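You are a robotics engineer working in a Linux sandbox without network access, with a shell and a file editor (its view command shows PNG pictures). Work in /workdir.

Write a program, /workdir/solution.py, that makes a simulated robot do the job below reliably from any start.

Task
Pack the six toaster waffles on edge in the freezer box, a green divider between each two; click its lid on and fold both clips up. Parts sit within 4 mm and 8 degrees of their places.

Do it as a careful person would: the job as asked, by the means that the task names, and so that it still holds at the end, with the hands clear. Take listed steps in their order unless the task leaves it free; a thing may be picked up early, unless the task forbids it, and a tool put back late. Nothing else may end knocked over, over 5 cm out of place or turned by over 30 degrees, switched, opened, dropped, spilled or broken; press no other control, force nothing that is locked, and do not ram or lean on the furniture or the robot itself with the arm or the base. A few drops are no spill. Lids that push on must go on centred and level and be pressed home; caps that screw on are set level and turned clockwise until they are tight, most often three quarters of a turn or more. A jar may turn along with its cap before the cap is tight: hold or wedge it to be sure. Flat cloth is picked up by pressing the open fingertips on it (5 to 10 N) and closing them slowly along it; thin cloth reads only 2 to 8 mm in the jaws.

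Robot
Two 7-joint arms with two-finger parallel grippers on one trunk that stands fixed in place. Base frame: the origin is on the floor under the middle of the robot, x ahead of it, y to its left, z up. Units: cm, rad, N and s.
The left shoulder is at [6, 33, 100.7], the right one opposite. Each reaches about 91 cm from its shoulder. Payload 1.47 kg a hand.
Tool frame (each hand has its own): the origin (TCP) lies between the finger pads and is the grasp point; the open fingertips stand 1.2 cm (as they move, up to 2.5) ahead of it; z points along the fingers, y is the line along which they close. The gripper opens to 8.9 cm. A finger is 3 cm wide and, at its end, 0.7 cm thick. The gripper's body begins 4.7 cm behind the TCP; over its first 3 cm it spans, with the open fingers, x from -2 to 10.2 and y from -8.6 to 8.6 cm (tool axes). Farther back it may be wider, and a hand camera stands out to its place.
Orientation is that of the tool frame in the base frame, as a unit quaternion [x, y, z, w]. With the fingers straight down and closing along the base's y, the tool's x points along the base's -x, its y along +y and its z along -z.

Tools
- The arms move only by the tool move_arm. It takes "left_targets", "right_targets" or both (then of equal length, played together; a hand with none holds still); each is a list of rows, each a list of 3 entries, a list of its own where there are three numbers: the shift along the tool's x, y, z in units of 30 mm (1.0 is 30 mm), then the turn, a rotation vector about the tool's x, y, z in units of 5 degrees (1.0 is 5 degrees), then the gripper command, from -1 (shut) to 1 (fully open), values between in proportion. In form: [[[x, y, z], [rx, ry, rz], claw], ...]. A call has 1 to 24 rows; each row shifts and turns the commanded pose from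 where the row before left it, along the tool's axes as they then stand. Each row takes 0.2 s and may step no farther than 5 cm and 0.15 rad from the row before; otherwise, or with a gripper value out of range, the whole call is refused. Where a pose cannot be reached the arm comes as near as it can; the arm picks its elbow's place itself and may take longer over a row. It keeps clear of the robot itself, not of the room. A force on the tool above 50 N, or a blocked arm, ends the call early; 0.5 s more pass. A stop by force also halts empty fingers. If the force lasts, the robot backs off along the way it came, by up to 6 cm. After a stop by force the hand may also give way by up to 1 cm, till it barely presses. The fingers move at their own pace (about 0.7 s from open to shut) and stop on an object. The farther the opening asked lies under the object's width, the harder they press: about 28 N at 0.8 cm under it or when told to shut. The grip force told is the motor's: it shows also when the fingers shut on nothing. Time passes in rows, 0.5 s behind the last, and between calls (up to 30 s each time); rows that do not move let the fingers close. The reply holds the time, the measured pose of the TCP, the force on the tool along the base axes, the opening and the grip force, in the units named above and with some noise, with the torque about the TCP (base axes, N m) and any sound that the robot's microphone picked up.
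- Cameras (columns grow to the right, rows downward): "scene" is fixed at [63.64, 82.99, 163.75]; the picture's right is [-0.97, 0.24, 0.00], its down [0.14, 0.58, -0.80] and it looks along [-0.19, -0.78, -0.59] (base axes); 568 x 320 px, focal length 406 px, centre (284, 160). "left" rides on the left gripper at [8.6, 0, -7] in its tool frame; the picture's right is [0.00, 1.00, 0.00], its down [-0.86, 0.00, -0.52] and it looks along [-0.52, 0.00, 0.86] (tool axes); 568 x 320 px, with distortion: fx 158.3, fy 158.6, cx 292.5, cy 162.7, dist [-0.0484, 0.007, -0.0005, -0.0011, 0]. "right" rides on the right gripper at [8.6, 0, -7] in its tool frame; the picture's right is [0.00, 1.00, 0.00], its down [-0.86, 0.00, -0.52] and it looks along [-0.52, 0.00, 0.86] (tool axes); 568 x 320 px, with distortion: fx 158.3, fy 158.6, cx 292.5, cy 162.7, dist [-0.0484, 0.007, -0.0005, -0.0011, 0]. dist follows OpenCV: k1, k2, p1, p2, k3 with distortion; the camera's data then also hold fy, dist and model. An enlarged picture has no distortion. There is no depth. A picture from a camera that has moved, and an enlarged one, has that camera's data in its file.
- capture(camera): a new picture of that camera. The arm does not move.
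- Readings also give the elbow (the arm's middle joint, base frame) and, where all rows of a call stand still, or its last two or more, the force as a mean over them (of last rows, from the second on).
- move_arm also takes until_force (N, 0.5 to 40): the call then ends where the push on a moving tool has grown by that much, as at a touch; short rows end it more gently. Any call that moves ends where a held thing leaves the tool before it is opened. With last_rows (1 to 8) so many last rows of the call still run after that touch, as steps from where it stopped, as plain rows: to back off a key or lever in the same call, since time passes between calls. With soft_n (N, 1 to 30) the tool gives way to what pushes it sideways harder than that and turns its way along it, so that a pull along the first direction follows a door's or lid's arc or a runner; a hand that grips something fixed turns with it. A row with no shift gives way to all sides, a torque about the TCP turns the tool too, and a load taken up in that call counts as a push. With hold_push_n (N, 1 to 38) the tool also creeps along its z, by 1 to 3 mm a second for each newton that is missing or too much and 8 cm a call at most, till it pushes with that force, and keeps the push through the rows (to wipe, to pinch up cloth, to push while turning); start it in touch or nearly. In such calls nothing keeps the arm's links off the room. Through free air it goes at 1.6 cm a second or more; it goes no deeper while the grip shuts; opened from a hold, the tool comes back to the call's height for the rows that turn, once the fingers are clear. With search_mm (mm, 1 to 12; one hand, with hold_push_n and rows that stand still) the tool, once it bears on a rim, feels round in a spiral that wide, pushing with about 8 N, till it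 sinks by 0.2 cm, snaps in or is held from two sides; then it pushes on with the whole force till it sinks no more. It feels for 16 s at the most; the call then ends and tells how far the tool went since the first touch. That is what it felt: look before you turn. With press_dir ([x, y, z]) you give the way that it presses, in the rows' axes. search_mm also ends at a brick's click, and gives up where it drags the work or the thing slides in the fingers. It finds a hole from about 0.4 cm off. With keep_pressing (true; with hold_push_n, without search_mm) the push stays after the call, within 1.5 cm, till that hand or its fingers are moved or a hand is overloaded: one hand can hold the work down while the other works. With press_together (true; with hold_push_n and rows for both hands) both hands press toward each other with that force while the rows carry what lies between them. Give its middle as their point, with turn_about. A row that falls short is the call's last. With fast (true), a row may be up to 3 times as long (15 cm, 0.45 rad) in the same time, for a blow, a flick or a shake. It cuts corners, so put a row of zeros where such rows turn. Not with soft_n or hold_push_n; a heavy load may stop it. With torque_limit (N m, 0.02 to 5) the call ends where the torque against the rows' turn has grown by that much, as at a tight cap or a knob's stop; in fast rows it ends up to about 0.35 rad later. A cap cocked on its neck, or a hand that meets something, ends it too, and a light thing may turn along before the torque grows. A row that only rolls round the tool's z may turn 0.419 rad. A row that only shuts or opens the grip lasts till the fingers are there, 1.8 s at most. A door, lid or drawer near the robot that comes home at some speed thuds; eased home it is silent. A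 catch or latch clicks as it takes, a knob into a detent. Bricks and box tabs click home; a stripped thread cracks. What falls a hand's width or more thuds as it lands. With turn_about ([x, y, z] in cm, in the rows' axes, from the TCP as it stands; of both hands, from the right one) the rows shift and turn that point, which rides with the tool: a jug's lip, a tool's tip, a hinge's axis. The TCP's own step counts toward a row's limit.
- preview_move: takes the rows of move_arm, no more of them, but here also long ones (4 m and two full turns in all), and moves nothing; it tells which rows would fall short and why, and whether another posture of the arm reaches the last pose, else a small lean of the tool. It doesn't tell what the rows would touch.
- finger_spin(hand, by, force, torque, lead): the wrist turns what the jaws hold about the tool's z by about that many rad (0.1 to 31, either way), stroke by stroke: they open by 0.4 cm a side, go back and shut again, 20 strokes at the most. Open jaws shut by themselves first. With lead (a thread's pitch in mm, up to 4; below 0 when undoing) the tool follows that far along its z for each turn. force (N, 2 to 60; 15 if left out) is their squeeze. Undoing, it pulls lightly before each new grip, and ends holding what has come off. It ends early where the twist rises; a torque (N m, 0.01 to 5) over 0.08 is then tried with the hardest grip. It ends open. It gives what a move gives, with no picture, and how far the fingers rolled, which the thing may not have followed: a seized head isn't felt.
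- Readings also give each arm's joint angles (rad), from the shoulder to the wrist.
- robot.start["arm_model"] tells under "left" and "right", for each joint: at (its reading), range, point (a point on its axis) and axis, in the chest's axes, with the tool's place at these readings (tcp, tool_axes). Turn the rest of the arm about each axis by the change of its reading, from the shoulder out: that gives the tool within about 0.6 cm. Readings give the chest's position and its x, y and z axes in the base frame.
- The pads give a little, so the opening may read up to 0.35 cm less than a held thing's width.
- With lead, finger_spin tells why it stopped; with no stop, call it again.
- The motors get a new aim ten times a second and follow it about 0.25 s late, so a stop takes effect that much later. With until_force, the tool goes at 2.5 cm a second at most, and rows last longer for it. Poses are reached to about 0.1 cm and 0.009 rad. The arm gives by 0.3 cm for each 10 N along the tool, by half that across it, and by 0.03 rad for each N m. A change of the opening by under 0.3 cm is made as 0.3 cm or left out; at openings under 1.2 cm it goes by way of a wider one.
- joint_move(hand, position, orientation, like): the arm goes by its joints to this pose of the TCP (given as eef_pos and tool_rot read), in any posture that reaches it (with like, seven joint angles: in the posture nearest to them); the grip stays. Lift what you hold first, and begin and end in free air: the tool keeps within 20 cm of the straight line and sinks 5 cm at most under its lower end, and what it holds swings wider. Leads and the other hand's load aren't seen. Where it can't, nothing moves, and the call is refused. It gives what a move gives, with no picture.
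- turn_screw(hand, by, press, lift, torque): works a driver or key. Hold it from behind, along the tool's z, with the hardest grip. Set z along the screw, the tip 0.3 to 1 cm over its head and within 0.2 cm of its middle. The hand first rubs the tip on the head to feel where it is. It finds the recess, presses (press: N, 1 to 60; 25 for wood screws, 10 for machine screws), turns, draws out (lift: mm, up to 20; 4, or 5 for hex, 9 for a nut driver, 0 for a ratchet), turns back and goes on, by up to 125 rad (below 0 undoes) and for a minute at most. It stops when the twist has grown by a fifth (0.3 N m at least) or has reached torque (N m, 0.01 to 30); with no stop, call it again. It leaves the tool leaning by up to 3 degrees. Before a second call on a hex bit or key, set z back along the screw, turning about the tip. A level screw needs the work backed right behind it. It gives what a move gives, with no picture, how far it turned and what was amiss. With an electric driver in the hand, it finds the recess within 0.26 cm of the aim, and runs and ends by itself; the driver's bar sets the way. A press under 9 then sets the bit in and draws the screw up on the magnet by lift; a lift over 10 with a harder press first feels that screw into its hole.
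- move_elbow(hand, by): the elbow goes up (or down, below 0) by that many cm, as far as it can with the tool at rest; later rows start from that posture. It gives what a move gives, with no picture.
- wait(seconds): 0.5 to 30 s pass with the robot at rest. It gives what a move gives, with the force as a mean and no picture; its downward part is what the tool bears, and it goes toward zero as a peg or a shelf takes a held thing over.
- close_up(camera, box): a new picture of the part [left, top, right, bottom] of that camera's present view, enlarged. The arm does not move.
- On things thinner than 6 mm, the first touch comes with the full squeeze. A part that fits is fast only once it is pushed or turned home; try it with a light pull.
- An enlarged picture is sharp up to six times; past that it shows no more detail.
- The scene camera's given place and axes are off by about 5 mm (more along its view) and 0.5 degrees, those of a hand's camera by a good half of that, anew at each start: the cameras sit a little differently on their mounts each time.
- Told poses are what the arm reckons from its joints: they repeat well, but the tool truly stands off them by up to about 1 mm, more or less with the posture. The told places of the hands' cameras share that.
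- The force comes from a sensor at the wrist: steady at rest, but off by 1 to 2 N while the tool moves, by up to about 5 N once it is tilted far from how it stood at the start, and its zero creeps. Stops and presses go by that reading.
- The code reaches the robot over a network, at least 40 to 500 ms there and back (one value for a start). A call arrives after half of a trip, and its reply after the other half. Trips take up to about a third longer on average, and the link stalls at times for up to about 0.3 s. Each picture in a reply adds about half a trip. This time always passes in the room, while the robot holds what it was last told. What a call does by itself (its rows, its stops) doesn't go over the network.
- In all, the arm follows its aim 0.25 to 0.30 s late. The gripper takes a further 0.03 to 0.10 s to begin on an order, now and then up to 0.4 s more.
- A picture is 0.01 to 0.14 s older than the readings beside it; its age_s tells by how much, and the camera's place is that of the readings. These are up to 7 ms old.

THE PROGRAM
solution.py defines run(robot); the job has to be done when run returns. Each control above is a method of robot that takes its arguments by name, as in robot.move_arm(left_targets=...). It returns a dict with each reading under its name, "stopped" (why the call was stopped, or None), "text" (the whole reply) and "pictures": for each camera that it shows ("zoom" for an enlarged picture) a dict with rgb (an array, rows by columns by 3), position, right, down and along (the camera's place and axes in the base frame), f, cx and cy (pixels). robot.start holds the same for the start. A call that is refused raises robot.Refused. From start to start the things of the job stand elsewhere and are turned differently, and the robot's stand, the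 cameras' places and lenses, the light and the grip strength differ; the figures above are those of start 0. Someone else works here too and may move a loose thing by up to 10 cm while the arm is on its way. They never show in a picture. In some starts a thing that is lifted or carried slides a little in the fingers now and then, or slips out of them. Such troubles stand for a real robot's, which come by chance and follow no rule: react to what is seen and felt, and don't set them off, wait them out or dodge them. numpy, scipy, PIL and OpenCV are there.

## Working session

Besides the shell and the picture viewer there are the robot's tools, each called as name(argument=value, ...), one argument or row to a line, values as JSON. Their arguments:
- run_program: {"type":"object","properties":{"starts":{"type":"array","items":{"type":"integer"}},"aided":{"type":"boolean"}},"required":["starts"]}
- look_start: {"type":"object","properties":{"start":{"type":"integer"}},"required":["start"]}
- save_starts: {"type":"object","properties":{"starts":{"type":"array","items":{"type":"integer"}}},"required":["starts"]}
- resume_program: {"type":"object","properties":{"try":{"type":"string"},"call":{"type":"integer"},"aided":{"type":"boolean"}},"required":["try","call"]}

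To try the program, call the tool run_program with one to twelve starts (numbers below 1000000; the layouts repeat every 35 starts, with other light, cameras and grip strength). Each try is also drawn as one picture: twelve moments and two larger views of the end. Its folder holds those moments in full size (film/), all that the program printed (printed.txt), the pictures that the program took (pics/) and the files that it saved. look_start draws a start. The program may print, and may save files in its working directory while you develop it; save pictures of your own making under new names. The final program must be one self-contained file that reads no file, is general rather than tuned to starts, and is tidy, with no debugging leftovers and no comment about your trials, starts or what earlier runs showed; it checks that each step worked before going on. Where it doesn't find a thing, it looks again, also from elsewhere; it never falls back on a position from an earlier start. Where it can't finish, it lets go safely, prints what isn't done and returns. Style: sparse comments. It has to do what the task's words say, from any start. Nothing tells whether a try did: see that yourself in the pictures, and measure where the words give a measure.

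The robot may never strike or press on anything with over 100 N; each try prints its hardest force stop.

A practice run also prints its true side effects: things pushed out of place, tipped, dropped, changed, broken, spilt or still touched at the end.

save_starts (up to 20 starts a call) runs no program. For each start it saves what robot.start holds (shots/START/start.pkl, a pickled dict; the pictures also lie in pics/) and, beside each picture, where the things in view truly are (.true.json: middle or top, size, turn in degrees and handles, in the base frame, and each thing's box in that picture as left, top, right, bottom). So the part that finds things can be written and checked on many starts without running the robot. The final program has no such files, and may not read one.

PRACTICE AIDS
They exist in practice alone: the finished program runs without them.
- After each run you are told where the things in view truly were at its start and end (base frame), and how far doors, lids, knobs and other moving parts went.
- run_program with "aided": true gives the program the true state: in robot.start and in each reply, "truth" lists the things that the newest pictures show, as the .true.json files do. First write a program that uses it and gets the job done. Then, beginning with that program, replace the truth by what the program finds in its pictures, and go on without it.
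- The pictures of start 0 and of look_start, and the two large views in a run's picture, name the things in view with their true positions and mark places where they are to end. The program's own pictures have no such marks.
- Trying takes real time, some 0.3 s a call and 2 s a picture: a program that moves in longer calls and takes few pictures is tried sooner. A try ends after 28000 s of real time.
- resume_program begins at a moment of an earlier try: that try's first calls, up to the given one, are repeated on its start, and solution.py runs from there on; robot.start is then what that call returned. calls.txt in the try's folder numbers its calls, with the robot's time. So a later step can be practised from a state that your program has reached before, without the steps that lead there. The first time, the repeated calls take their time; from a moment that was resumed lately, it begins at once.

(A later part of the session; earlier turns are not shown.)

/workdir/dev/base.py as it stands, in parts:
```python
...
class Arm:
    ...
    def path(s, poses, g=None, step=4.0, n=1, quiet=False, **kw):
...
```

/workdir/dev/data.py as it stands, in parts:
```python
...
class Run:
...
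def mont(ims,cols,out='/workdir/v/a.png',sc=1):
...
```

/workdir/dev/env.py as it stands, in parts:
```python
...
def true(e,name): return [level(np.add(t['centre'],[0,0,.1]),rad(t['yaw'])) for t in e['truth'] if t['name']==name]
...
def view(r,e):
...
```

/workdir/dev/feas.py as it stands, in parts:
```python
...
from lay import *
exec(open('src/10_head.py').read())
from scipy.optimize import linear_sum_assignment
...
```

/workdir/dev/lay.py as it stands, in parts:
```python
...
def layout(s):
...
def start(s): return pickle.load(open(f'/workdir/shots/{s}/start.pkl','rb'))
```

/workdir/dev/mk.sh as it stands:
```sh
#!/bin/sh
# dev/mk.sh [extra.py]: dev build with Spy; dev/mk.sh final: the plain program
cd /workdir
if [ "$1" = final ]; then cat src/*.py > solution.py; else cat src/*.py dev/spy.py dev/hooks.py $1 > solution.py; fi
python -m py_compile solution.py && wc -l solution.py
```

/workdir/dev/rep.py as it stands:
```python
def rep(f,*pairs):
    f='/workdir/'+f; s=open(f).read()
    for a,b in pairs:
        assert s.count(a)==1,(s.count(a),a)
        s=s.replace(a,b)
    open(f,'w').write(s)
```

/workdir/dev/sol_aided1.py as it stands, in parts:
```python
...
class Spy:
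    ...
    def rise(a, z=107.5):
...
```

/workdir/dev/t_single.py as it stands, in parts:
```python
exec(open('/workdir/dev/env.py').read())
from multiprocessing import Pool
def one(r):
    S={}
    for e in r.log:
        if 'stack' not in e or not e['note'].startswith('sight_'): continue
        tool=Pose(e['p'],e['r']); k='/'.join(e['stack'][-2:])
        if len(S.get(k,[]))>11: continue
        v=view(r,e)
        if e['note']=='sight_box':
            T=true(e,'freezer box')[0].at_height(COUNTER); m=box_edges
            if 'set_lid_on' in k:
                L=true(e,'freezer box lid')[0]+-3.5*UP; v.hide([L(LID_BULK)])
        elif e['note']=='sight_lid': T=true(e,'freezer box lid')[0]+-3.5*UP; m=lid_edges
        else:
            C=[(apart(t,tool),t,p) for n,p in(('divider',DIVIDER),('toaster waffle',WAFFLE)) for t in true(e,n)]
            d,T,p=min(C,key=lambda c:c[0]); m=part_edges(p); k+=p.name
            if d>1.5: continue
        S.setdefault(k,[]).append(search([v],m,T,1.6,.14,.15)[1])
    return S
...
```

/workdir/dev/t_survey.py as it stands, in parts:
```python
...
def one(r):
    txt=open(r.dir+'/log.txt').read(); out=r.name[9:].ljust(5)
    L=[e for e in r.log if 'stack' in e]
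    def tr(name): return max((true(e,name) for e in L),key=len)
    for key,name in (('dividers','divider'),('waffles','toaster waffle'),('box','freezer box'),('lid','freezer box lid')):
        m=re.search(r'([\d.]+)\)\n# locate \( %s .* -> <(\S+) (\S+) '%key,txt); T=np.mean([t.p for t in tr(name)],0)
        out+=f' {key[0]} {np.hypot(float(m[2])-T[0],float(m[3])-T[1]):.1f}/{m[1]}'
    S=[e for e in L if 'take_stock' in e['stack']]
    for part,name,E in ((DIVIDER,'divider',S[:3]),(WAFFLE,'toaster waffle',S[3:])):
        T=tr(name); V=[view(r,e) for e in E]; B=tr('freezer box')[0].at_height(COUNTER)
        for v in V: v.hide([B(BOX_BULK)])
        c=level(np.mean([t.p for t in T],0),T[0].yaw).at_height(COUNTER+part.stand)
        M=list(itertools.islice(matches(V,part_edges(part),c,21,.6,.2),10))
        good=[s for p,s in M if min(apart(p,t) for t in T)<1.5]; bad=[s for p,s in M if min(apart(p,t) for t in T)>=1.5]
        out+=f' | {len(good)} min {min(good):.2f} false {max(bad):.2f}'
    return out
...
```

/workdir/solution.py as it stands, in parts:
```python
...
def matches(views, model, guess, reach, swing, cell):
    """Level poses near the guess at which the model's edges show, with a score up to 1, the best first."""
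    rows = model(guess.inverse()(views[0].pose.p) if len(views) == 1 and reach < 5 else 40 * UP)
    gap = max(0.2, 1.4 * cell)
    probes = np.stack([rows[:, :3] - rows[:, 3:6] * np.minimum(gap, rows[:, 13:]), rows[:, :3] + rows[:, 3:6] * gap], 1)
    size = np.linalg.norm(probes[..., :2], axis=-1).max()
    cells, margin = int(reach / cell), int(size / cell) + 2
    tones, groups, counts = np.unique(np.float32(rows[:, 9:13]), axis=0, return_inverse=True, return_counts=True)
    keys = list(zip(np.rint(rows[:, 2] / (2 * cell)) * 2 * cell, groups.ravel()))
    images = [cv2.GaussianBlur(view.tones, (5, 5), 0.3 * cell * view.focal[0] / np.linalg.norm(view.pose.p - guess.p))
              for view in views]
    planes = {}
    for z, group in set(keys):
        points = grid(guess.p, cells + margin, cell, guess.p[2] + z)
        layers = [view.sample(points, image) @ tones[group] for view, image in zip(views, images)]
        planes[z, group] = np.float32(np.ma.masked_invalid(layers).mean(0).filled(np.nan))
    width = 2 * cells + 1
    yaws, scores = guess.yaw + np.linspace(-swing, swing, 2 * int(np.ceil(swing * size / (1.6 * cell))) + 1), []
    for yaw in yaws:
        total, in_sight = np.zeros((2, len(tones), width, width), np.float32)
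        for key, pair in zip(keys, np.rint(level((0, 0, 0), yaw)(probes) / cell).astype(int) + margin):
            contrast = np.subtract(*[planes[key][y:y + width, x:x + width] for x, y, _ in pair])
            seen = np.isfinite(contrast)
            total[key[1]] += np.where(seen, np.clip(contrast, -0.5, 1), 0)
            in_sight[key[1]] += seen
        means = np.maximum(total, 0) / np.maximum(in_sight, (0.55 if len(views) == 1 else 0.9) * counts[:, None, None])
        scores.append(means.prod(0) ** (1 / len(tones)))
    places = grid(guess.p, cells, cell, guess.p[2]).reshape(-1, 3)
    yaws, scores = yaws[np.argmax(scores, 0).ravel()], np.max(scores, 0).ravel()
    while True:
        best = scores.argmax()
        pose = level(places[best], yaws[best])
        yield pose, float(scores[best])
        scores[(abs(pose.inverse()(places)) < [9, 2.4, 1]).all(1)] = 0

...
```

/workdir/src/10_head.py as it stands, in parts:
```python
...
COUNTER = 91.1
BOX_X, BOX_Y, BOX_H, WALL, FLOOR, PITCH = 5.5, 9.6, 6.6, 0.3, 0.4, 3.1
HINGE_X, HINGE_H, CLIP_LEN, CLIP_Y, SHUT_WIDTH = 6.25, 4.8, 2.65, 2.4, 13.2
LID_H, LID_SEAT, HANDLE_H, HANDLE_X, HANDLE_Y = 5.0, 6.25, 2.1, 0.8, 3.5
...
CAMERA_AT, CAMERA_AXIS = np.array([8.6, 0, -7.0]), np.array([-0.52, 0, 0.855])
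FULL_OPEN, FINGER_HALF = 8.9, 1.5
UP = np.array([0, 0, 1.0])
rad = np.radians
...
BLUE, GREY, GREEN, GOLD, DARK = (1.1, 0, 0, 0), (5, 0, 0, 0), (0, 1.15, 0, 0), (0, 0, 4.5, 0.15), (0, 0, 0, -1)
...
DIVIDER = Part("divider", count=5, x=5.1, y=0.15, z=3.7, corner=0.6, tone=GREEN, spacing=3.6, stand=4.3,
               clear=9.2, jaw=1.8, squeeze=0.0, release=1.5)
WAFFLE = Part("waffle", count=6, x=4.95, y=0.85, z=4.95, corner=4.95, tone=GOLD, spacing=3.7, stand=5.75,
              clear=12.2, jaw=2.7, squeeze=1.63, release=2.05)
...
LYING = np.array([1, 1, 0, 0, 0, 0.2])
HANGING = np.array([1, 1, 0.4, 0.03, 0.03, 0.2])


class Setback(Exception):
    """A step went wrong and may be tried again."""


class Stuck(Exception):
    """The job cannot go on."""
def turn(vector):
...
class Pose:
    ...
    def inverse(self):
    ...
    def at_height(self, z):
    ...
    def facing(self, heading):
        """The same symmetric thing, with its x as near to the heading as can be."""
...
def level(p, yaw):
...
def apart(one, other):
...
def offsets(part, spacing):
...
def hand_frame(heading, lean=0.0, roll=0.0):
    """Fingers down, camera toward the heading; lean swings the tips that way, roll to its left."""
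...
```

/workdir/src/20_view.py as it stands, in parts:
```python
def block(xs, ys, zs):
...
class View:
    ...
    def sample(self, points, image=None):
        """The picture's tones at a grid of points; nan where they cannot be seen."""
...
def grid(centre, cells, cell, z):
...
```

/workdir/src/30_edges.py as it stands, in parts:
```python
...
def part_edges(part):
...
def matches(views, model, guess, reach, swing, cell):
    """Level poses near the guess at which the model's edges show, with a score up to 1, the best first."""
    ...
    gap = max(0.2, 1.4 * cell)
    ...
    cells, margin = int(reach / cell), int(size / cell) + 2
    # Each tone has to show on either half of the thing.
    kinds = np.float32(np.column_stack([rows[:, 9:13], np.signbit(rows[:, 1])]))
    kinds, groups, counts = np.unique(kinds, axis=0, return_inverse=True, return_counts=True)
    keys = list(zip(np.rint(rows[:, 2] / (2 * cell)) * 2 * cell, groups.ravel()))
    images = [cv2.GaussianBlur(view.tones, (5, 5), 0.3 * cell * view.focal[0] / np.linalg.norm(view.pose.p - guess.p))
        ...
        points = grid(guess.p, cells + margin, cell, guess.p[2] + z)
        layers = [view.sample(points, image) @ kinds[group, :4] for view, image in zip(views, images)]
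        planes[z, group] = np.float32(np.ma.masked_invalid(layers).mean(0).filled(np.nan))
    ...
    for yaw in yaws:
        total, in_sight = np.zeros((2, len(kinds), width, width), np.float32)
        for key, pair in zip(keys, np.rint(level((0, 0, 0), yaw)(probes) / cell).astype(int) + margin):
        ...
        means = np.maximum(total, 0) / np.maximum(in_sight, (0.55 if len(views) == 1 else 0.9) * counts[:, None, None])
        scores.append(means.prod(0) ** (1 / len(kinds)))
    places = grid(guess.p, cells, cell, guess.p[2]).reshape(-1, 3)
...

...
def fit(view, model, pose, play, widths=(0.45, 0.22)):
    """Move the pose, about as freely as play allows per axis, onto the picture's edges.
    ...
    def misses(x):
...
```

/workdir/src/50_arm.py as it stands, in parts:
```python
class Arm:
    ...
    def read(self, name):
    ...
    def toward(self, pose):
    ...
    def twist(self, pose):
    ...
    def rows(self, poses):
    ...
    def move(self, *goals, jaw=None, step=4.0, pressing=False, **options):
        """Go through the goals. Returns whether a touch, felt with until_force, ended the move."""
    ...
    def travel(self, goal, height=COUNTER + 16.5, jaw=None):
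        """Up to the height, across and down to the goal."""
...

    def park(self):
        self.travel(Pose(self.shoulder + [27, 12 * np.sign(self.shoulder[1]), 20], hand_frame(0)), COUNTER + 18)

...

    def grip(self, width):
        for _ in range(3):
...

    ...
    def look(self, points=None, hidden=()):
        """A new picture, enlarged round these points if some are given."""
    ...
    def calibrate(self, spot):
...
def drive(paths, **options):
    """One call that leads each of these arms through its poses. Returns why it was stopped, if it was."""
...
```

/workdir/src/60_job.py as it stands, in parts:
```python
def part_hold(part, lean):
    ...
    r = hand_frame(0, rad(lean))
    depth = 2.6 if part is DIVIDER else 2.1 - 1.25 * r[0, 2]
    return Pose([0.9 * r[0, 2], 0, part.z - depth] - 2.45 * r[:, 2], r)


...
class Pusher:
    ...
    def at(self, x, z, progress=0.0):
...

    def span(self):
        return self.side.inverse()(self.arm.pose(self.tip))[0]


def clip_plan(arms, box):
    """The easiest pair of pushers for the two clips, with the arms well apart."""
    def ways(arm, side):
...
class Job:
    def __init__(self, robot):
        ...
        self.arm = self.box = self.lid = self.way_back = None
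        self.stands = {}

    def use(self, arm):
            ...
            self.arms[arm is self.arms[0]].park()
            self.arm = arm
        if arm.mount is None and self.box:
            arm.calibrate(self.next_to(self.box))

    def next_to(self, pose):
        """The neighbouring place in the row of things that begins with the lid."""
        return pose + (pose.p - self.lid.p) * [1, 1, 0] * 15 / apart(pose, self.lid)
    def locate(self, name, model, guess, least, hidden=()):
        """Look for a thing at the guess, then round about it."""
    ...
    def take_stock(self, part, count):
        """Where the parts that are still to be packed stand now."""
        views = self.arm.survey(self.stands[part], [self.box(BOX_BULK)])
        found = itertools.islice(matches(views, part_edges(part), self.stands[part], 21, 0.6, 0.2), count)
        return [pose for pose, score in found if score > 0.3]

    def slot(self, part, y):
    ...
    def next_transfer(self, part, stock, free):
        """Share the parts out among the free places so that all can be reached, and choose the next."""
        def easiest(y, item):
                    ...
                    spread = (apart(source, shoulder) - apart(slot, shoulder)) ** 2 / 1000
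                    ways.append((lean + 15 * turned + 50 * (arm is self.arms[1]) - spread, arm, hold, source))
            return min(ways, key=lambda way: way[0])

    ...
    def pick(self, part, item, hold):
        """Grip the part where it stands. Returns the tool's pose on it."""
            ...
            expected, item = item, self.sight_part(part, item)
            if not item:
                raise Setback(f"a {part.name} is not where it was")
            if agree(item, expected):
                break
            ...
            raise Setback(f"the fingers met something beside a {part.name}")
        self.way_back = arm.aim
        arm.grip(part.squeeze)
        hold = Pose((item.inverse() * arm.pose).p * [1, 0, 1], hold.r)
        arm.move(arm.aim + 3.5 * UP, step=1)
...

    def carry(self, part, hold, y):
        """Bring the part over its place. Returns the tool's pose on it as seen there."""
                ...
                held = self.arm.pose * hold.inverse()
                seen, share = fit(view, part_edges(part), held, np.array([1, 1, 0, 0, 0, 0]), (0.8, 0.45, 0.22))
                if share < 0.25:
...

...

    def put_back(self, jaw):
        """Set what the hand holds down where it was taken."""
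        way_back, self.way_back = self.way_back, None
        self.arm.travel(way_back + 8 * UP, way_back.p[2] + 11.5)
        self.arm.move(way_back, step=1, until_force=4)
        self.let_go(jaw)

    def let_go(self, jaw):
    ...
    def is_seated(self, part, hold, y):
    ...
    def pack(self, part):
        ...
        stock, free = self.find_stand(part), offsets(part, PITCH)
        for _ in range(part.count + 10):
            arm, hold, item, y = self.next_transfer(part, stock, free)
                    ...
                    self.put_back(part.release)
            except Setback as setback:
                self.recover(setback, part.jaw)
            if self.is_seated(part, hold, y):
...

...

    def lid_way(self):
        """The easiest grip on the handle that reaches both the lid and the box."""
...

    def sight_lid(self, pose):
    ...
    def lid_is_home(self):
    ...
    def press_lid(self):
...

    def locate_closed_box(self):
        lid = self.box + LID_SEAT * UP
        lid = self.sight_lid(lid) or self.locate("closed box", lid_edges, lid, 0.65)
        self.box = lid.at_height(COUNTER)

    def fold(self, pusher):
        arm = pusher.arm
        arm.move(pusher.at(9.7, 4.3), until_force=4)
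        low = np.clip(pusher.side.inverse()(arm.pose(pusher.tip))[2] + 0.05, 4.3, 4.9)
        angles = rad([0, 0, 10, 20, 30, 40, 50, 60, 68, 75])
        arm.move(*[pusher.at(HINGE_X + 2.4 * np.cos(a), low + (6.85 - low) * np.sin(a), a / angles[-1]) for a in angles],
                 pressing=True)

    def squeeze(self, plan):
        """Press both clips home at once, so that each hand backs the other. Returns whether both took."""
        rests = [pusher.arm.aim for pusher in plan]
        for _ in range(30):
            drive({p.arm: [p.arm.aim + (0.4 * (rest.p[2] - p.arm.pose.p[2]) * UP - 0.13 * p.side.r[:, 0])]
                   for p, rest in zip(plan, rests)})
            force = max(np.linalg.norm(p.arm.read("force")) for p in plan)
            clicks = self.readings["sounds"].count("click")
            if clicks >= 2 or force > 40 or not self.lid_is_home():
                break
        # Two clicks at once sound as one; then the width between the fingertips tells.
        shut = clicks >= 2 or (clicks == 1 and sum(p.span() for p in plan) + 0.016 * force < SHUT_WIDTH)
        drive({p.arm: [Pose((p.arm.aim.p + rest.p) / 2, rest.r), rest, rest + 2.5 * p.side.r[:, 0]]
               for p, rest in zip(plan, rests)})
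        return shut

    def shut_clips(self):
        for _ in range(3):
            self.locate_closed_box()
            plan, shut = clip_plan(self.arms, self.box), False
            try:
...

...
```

```bash
cd /workdir && cat > /tmp/e.py <<'EOF'
exec(open('/workdir/dev/rep.py').read())
rep('src/30_edges.py',
('''    # Each tone has to show on either half of the thing.
    kinds = np.float32(np.column_stack([rows[:, 9:13], np.signbit(rows[:, 1])]))
    kinds, groups, counts = np.unique(kinds, axis=0, return_inverse=True, return_counts=True)
''','''    tones, groups, counts = np.unique(np.float32(rows[:, 9:13]), axis=0, return_inverse=True, return_counts=True)
'''),
("@ kinds[group, :4]","@ tones[group]"),
("(2, len(kinds), width","(2, len(tones), width"),
("(1 / len(kinds))","(1 / len(tones))"))
EOF
python /tmp/e.py
grep 'move_ r' runs/019_start1021/log.txt | sed 's/ F\[[^]]*\]//; s/ o[0-9./]*//; s/move_ //' | cut -c1-110 | head -24; for d in runs/019_start* runs/01[78]*; do echo -n "$(basename $d | cut -c10-):$(grep -o 'q\[[^]]*\]' $d/log.txt | tr -d 'q[],' | awk '{a=$3<0?-$3:$3; if(a>m)m=a} END{print m}')/$(grep -c ' n0 ' $d/log.txt) "; done
```

```text
2 t11.6 r n24 p[48.12, -17.36, 117.9] q[0.8, -0.6, -0.3, 2.3, -0.3, 0.8, 0.2]  
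4 t15.0 r n1 p[48.12, -17.35, 117.91] q[0.8, -0.6, -0.3, 2.2, -0.3, 0.8, 0.2]  
5 t17.5 r n10 p[53.86, -26.86, 109.05] q[1.6, -0.5, -1.4, 1.8, -0.1, 1.3, -1.3]  
7 t20.6 r n12 p[57.88, -23.93, 109.12] q[1.2, 0.4, -1.2, 1.5, 0.4, 1.5, -0.2]  
9 t22.9 r n6 p[44.54, -26.17, 117.0] q[1.0, -1.0, -0.5, 2.4, -0.9, 1.0, 0.6]  
11 t26.0 r n12 p[53.16, -22.63, 109.12] q[0.8, -0.0, -0.4, 1.8, -0.4, 1.4, 1.6]  
13 t29.7 r n9 p[44.81, -32.11, 114.0] q[0.9, -0.8, -0.6, 2.2, -0.6, 1.3, 0.5]  
15 t30.8 r n2 p[49.06, -25.45, 113.99] q[1.1, -0.6, -0.6, 2.1, -0.5, 1.2, 0.4]  
17 t32.7 r n2 p[53.36, -18.86, 113.99] q[1.2, -0.4, -0.8, 1.9, -0.4, 1.1, 0.2]  
19 t35.1 r n3 p[46.33, -25.64, 114.0] q[1.0, -0.7, -0.6, 2.2, -0.5, 1.2, 0.4]  
21 t37.0 r n2 p[51.74, -20.07, 114.04] q[1.2, -0.5, -0.7, 2.0, -0.4, 1.1, 0.3]  
23 t38.2 r n2 p[57.4, -14.36, 113.96] q[1.3, -0.1, -0.9, 1.8, -0.1, 1.1, 0.1]  
25 t40.8 r n4 p[46.27, -25.55, 113.99] q[1.1, -0.7, -0.6, 2.2, -0.5, 1.2, 0.4]  
27 t42.7 r n2 p[51.85, -20.1, 114.06] q[1.2, -0.5, -0.7, 2.0, -0.4, 1.1, 0.3]  
29 t43.9 r n2 p[57.35, -14.36, 113.92] q[1.4, -0.1, -1.0, 1.8, -0.2, 1.1, 0.1]  
31 t45.1 r n0 p[57.34, -14.37, 113.94] q[1.4, -0.1, -1.0, 1.8, -0.2, 1.1, 0.1]  
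32 t47.4 r n5 p[37.48, -15.14, 114.15] q[1.2, -0.8, -0.4, 2.3, -0.5, 1.3, 0.4]  
34 t48.5 r n2 p[43.15, -9.48, 114.14] q[1.3, -0.5, -0.6, 2.1, -0.4, 1.1, 0.3]  
36 t49.6 r n2 p[48.61, -3.73, 114.13] q[1.4, -0.2, -0.7, 1.9, -0.2, 1.1, 0.2]  
38 t52.1 r n6 p[30.92, -16.7, 114.02] q[1.2, -1.0, -0.3, 2.4, -0.4, 1.4, 0.4]  
40 t53.2 r n2 p[37.57, -12.17, 114.01] q[1.3, -0.7, -0.5, 2.2, -0.4, 1.2, 0.4]  
42 t54.3 r n2 p[44.25, -7.78, 114.02] q[1.4, -0.5, -0.6, 2.0, -0.4, 1.1, 0.3]  
44 t56.3 r n4 p[31.75, -16.6, 113.94] q[1.2, -1.0, -0.3, 2.4, -0.4, 1.4, 0.4]  
46 t57.6 r n3 p[38.41, -11.94, 114.02] q[1.3, -0.7, -0.5, 2.2, -0.4, 1.2, 0.4]  
1003:0.9/1 1006:0.5/1 1009:0.7/1 1012:0.7/1 1015:0.6/1 1018:0.6/1 1021:2.7/2 1024:0.6/1 1027:0.6/1 1030:0.7/1 1033:0.6/1 148:0.7/1 0:0.7/0 102:0.9/0 107:0.7/0 12:2.7/0 148:2/0 286:0.7/0 
```

```bash
cd /workdir && cat > dev/q3.py <<'EOF'
exec(open('/workdir/dev/env.py').read())
ims=[]
for n in ('1024','1015','1030','1003'):
    r=Run('019_start'+n); L=[e for e in r.log if 'stack' in e]; tr=lambda name: max((true(e,name) for e in L),key=len)
    E=[e for e in L if 'take_stock' in e['stack']][3:]; part=WAFFLE; T=tr('toaster waffle'); V=[view(r,e) for e in E]
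    c=level(np.mean([t.p for t in T],0),T[0].yaw).at_height(COUNTER+part.stand)
    M=list(itertools.islice(matches(V,part_edges(part),c,21,.6,.2),10))
    G=grid(c.p,130,.2,COUNTER+10.2)
    im=np.ma.masked_invalid([v.sample(G)@np.float32(GOLD) for v in V]).mean(0).filled(0); im=np.dstack([np.clip(im*80,0,255)]*3).astype(np.uint8).copy()
    rgb=np.nan_to_num(V[1].sample(G,V[1].rgb.astype(np.float32))).astype(np.uint8)
    for p,s in M:
        q=((p([[-4,0,0],[4,0,0]])[:,:2]-c.p[:2])/.2+130).astype(int); col=(0,255,0) if min(apart(p,t) for t in T)<1.5 else (255,0,0)
        cv2.line(im,tuple(q[0]),tuple(q[1]),col,1); cv2.putText(im,'%d'%(100*s),tuple(q[1]),0,.35,col,1)
    ims.append(np.vstack([rgb,im]))
mont(ims,4,sc=1.4)
EOF
rm -f v/a.png; python dev/q3.py
```

```text
(no output)
```

View /workdir/v/a.png

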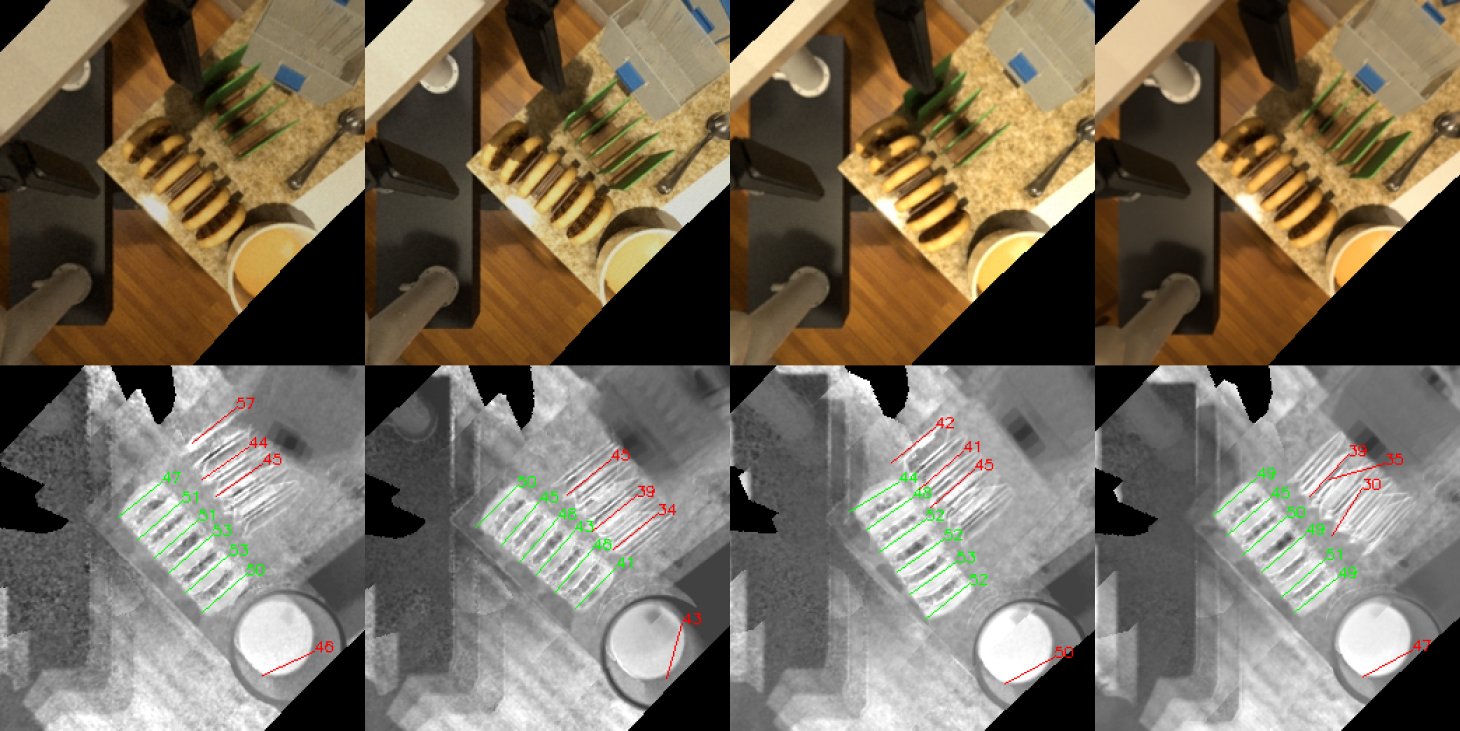

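```bash
cd /workdir && cp -r src dev/src_v1 && cat > /tmp/e.py <<'EOF'
exec(open('/workdir/dev/rep.py').read())
s=open('src/60_job.py').read()
def between(a,b): 
    i=s.index(a); return s[i:s.index(b,i)]
rep('src/10_head.py',
('''HANGING = np.array([1, 1, 0.4, 0.03, 0.03, 0.2])
''','''HANGING = np.array([1, 1, 0.4, 0.03, 0.03, 0.2])

NUDGES = ((0, 0), (0, 0.2), (0, -0.2), (-0.25, 0), (0.25, 0), (0, 0.4), (0, -0.4))
# A fingertip's way up a clip: its distance from the box's middle and the share of its rise.
FOLD = ((9.2, 0), (8.4, 0), (8.4, 0), (8.3, 0.16), (8.1, 0.32), (7.8, 0.48), (7.4, 0.66), (7.05, 0.85), (6.87, 1))
'''),
('''FULL_OPEN, FINGER_HALF''','''EASY_POSTURE = [0, -0.5, 0, 1.8, 0, 1.8, 0]
FULL_OPEN, FINGER_HALF'''))
a=open('src/50_arm.py').read()
i=a.index('    def park(self):'); j=a.index('    def grip(self, width):')
rep('src/50_arm.py',(a[i:j],'''    def is_wound_up(self):
        return abs(self.read("joint angles")[2]) > 1.3

    def park(self):
        pose = Pose(self.shoulder + [27, 12 * np.sign(self.shoulder[1]), 20], hand_frame(0))
        with suppress(Setback):
            self.travel(pose, COUNTER + 18)
        if self.is_wound_up() and self.pose.p[2] > COUNTER + 17:
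            self.readings.update(self.robot.joint_move(
                hand=self.side, position=pose.p.tolist(), like=EASY_POSTURE,
                orientation=Rotation.from_matrix(pose.r).as_quat().tolist()))
            self.aim = self.pose

'''))
rep('src/60_job.py',
('''    depth = 2.6 if part is DIVIDER else 2.1 - 1.25 * r[0, 2]
''','''    # Leaning far over a divider, the gripper's body would reach down to the waffles behind it.
    depth = np.interp(lean, (25, 35, 45), (2.6, 1.9, 0.85)) if part is DIVIDER else 2.1 - 1.25 * r[0, 2]
'''),
('''    def span(self):
        return self.side.inverse()(self.arm.pose(self.tip))[0]
''','''    def fingertip(self):
        return self.side.inverse()(self.arm.pose(self.tip))

    def sees_clip_open(self):
        view = self.arm.look(self.side(block((5, 10), (-4, 4), (3, 8))))
        patch = self.side(block((7.9, 8.3), np.linspace(-1.8, 1.8, 7), [HINGE_H + 0.2]))
        return (view.sample(patch[None]) @ BLUE > 0.25).mean() > 0.3
'''),
('''        self.stands = {}
''','''        self.stands, self.misses = {}, []
'''),
('''            self.arm = arm
        if arm.mount is None and self.box:
            arm.calibrate(self.next_to(self.box))
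''','''            self.arm = arm
        if arm.mount is None and self.box:
            arm.calibrate(self.next_to(self.box))
        if arm.is_wound_up():
            arm.park()
'''),
('''        found = itertools.islice(matches(views, part_edges(part), self.stands[part], 21, 0.6, 0.2), count)
        return [pose for pose, score in found if score > 0.3]
''','''        found = itertools.islice(matches(views, part_edges(part), self.stands[part], 21, 0.6, 0.2), count + 3)
        found = [pose for pose, score in found if score > 0.3]
        return sorted(found, key=lambda pose: sum(apart(pose, miss) < 1.5 for miss in self.misses))[:count]
'''),
('''                    ways.append((lean + 15 * turned + 50 * (arm is self.arms[1]) - spread, arm, hold, source))
''','''                    effort = lean + 15 * arm.twist(source * hold) + 8 * turned + 50 * (arm is self.arms[1])
                    ways.append((effort - spread, arm, hold, source))
'''),
('''            if not item:
''','''            if not item:
                self.misses.append(expected)
'''),
('''        self.way_back = arm.aim
        arm.grip(part.squeeze)
''','''        if arm.grip(part.squeeze) < part.y:
            raise Setback(f"the fingers missed a {part.name}")
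        self.way_back = arm.aim
'''),
(between('                seen, share = fit(view, part_edges(part), held','    def put_back('),
'''                play = np.array([part is DIVIDER, 1, 0, 0, 0, 0])
                seen, share = fit(view, part_edges(part), held, play, (0.8, 0.45, 0.22))
                if share < 0.25 and self.arm.read("grip_force") < 10:
                    self.way_back = None
                    raise Setback(f"the {part.name} is no longer in the fingers")
                return seen.inverse() * self.arm.pose if share > 0.5 else hold
        raise Stuck("the box cannot be made out")

    def lead_in(self, hold, slot):
        """Dip the divider's near corner into its slot, slide it up to the wall, then swing the far one down."""
        def cornered(x, height, tilt):
            corner = Pose([-DIVIDER.x, 0, -DIVIDER.z])
            swung = Pose([x, 0, BOX_H - FLOOR + height], turn([0, -rad(tilt), 0]))
            return slot * corner * swung * corner.inverse() * hold

        arm, depth = self.arm, -0.6
        arm.move(cornered(0.45, 2, 7))
        if arm.move(cornered(0.45, depth, 7), step=0.25, until_force=3):
            depth += arm.pose.p[2] - cornered(0.45, depth, 7).p[2] + 0.6
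            arm.move(cornered(0.45, depth, 7))
        swing = [cornered(-0.06, depth, 7)] * 2 + [cornered(-0.06, depth, 0), cornered(-0.03, depth - 0.6, 0)]
        return not arm.move(*swing, step=0.2, until_force=5)

    def insert(self, part, hold, y):
        """Lower the part into its place, far enough to be let go."""
        for nudge in NUDGES:
            hold = self.carry(part, hold, y)
            slot = self.slot(part, y) * Pose([*nudge, 0])
            if part is WAFFLE or self.lead_in(hold, slot):
                self.arm.move(slot * hold + 0.1 * UP, step=1, until_force=4)
                if self.arm.pose.p[2] - (slot * hold).p[2] < 3:
                    return
        raise Setback(f"a {part.name} would not go in")

'''),
(between('        for _ in range(part.count + 10):','    def lid_way('),
'''        for _ in range(part.count + 8):
            if len(stock) < len(free):
                stock = self.take_stock(part, len(free))
            arm, hold, item, y = self.next_transfer(part, stock, free)
            try:
                self.use(arm)
                self.insert(part, self.pick(part, item, hold), y)
                self.let_go(part.release)
            except Setback as setback:
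                self.recover(setback, part.release)
            if self.is_seated(part, hold, y):
                free.remove(y)
            if not free:
                return
        raise Stuck(f"{len(free)} {part.name}s would not go in")

    def recover(self, setback, jaw):
        print("Trying again:", setback)
        with suppress(Setback):
            if self.way_back and "left the tool" not in str(setback):
                self.put_back(jaw)
            else:
                self.let_go(max(jaw, self.arm.jaw))
        if self.way_back:
            raise Stuck("the hand cannot put down what it holds")
        self.use(self.arm)

'''),
(between('    def locate_closed_box(','    def squeeze('),
'''    def locate_closed_box(self):
        lid = self.box + LID_SEAT * UP
        self.lid = self.sight_lid(lid) or self.locate("closed box", lid_edges, lid, 0.65)
        self.box = self.lid.at_height(COUNTER)

    def press_lid_again(self):
        handle = self.lid * self.lid_way()[0]
        self.arm.travel(handle + 4 * UP, COUNTER + 20, jaw=0)
        if self.arm.move(handle, step=0.3, until_force=4):
            self.press_lid()
        self.arm.move(handle + 4 * UP)

    def fold(self, plan):
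        """Swing both clips up at once, so that the box cannot slide away from either hand."""
        paths = {}
        for pusher in plan:
            pusher.arm.travel(pusher.above, COUNTER + 18, jaw=0)
        for pusher in plan:
            pusher.arm.move(pusher.at(9.7, 4.2), until_force=4)
            low = np.clip(pusher.fingertip()[2] + 0.05, 4.2, 4.9)
            paths[pusher.arm] = [pusher.at(x, low + (6.8 - low) * rise, rise) for x, rise in FOLD]
        stopped = drive(paths)
        if stopped:
            raise Setback(stopped)

'''),
("sum(p.span() for p in plan)","sum(p.fingertip()[0] for p in plan)"),
('''        return shut

''','''        return shut and not any(pusher.sees_clip_open() for pusher in plan)

'''),
("rest + 2.5 * p.side.r[:, 0]]","rest + 3 * p.side.r[:, 0]]"),
(between('            plan, shut = clip_plan','            except Setback as setback:\n                print'),
'''            if not self.lid_is_home():
                self.press_lid_again()
            plan, shut = clip_plan(self.arms, self.box), False
            try:
                self.fold(plan)
                shut = self.squeeze(plan)
'''),
)
EOF
python /tmp/e.py && dev/mk.sh
cat > dev/t_pack.py <<'EOF'
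import sys,glob; sys.path.insert(0,'/workdir/dev'); import lay
for f in sorted(glob.glob('/workdir/src/*.py')): exec(compile(open(f).read(),f,'exec'))
class R: pass
for s in range(35):
    r=R(); r.start=lay.start(s); L=lay.layout(s); j=Job(r)
    g=lambda n,z=0:[level([*t['centre'][:2],COUNTER+z],rad(t['yaw'])) for t in L[n]]
    j.lid=g('freezer box lid')[0]; j.arms.sort(key=lambda a:apart(j.lid,Pose(a.shoulder))); j.arm=j.arms[0]; j.box=g('freezer box')[0]; j.box=j.box.facing(j.arm.toward(j.box)); out=[]
    for part,n in ((DIVIDER,'divider'),(WAFFLE,'toaster waffle')):
        stock,free=g(n,part.stand),offsets(part,PITCH)
        try:
            while free:
                arm,hold,item,y=j.next_transfer(part,stock,free); free.remove(y)
                out.append(arm.side[0]+'%d'%round(np.degrees(np.arcsin(hold.r[0,2]))/10-.5)+('!' if arm.twist(item*hold)>1.75 else ''))
        except Stuck as e: out.append(str(e))
        out.append('|')
    print(s,''.join(out),end='   ' if s%3<2 else '\n')
EOF
python dev/t_pack.py
```

```text
1056 solution.py
0 r1r1r1r1r1|r1r1r1r1r1r1|   1 r1r1r1r1r1|r2r1r1r1r1r1|   2 r1r1r1r1r1|r1r1r1r1r1r1|
3 r2r1r1r1r1|l3r2!r1!r1!r1r1|   4 r1r1r1r1r1|r1r1r1r1r1r1|   5 r1r1r1r1r1|r2!r1!r1!r1!r1!r1!|
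6 r1r1r1r1r1|r1r1r1r1r1r1|   7 r1r1r1r1r1|r1r1r1r1r1r1|   8 r1r1r1r1r1|r2r1r1r1r1r1|
9 r1r1r1r1r1|r2r1r1r1r1r1|   10 r1r1r1r1r1|r2r1r1r1r1r1|   11 r1r1r1r1r1|r1r1r1r1r1r1|
12 l3r3r1r1r1|l4l4r3r1r1r1|   13 r1r1r1r1r1|r1r1r1r1r1r1|   14 r1r1r1r1r1|r1r1r1r1r1r1|
15 r1r1r1r1r1|r1r1r1r1r1r1|   16 r1r1r1r1r1|r1r1r1r1r1r1|   17 r1r1r1r1r1|r1r1r1r1r1r1|
18 r1r1r1r1r1|r1r1r1r1r1r1|   19 r1r1r1r1r1|r1r1r1r1r1r1|   20 r1r1r1r1r1|r1r1r1r1r1r1|
21 r1r1r1r1r1|r1r1r1r1r1r1|   22 r3r1r1r1r1|r4r3r1r1r1r1|   23 r1r1r1r1r1|r1r1r1r1r1r1|
24 r2r1r1r1r1|r4!r2r1r1r1r1|   25 r1r1r1r1r1|r1r1r1r1r1!r1!|   26 r1r1r1r1r1|r1r1r1r1r1r1|
27 r1r1r1r1r1|r2r1r1r1r1r1|   28 r1r1r1r1r1|r1r1r1r1r1r1|   29 r1r1r1r1r1|r1r1r1r1r1r1|
30 r1r1r1r1r1|r2r1r1r1r1r1|   31 r1r1r1r1r1|r2r1r1r1r1r1|   32 l1l1l1l1l1|l1l1l1l1l1l1|
33 r1r1r1r1r1|r2r1r1r1r1r1|   34 r1r1r1r1r1|r1r1r1r1r1r1|   
```

```bash
cd /workdir && cat > /tmp/e.py <<'EOF'
exec(open('/workdir/dev/rep.py').read())
s=open('src/60_job.py').read()
def between(a,b): 
    i=s.index(a); return s[i:s.index(b,i)]
rep('src/60_job.py',
(between('    def recover(','    def lid_way('),'''    def recover(self, setback, jaw):
        """Free the hand after a setback."""
        for _ in range(3):
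            print("Trying again:", setback)
            try:
                if self.way_back and "left the tool" not in str(setback):
                    return self.put_back(jaw)
                return self.let_go(max(jaw, self.arm.jaw))
            except Setback as another:
                setback = another
                self.arm.park()
        raise Stuck(str(setback))

'''),
('''        way_back, self.way_back = self.way_back, None
        self.arm.travel(way_back + 8 * UP, way_back.p[2] + 11.5)
        self.arm.move(way_back, step=1, until_force=4)
''','''        self.arm.travel(self.way_back + 8 * UP, self.way_back.p[2] + 11.5)
        self.arm.move(self.way_back, step=1, until_force=4)
'''))
EOF
python /tmp/e.py && dev/mk.sh
```

```text
1057 solution.py
```

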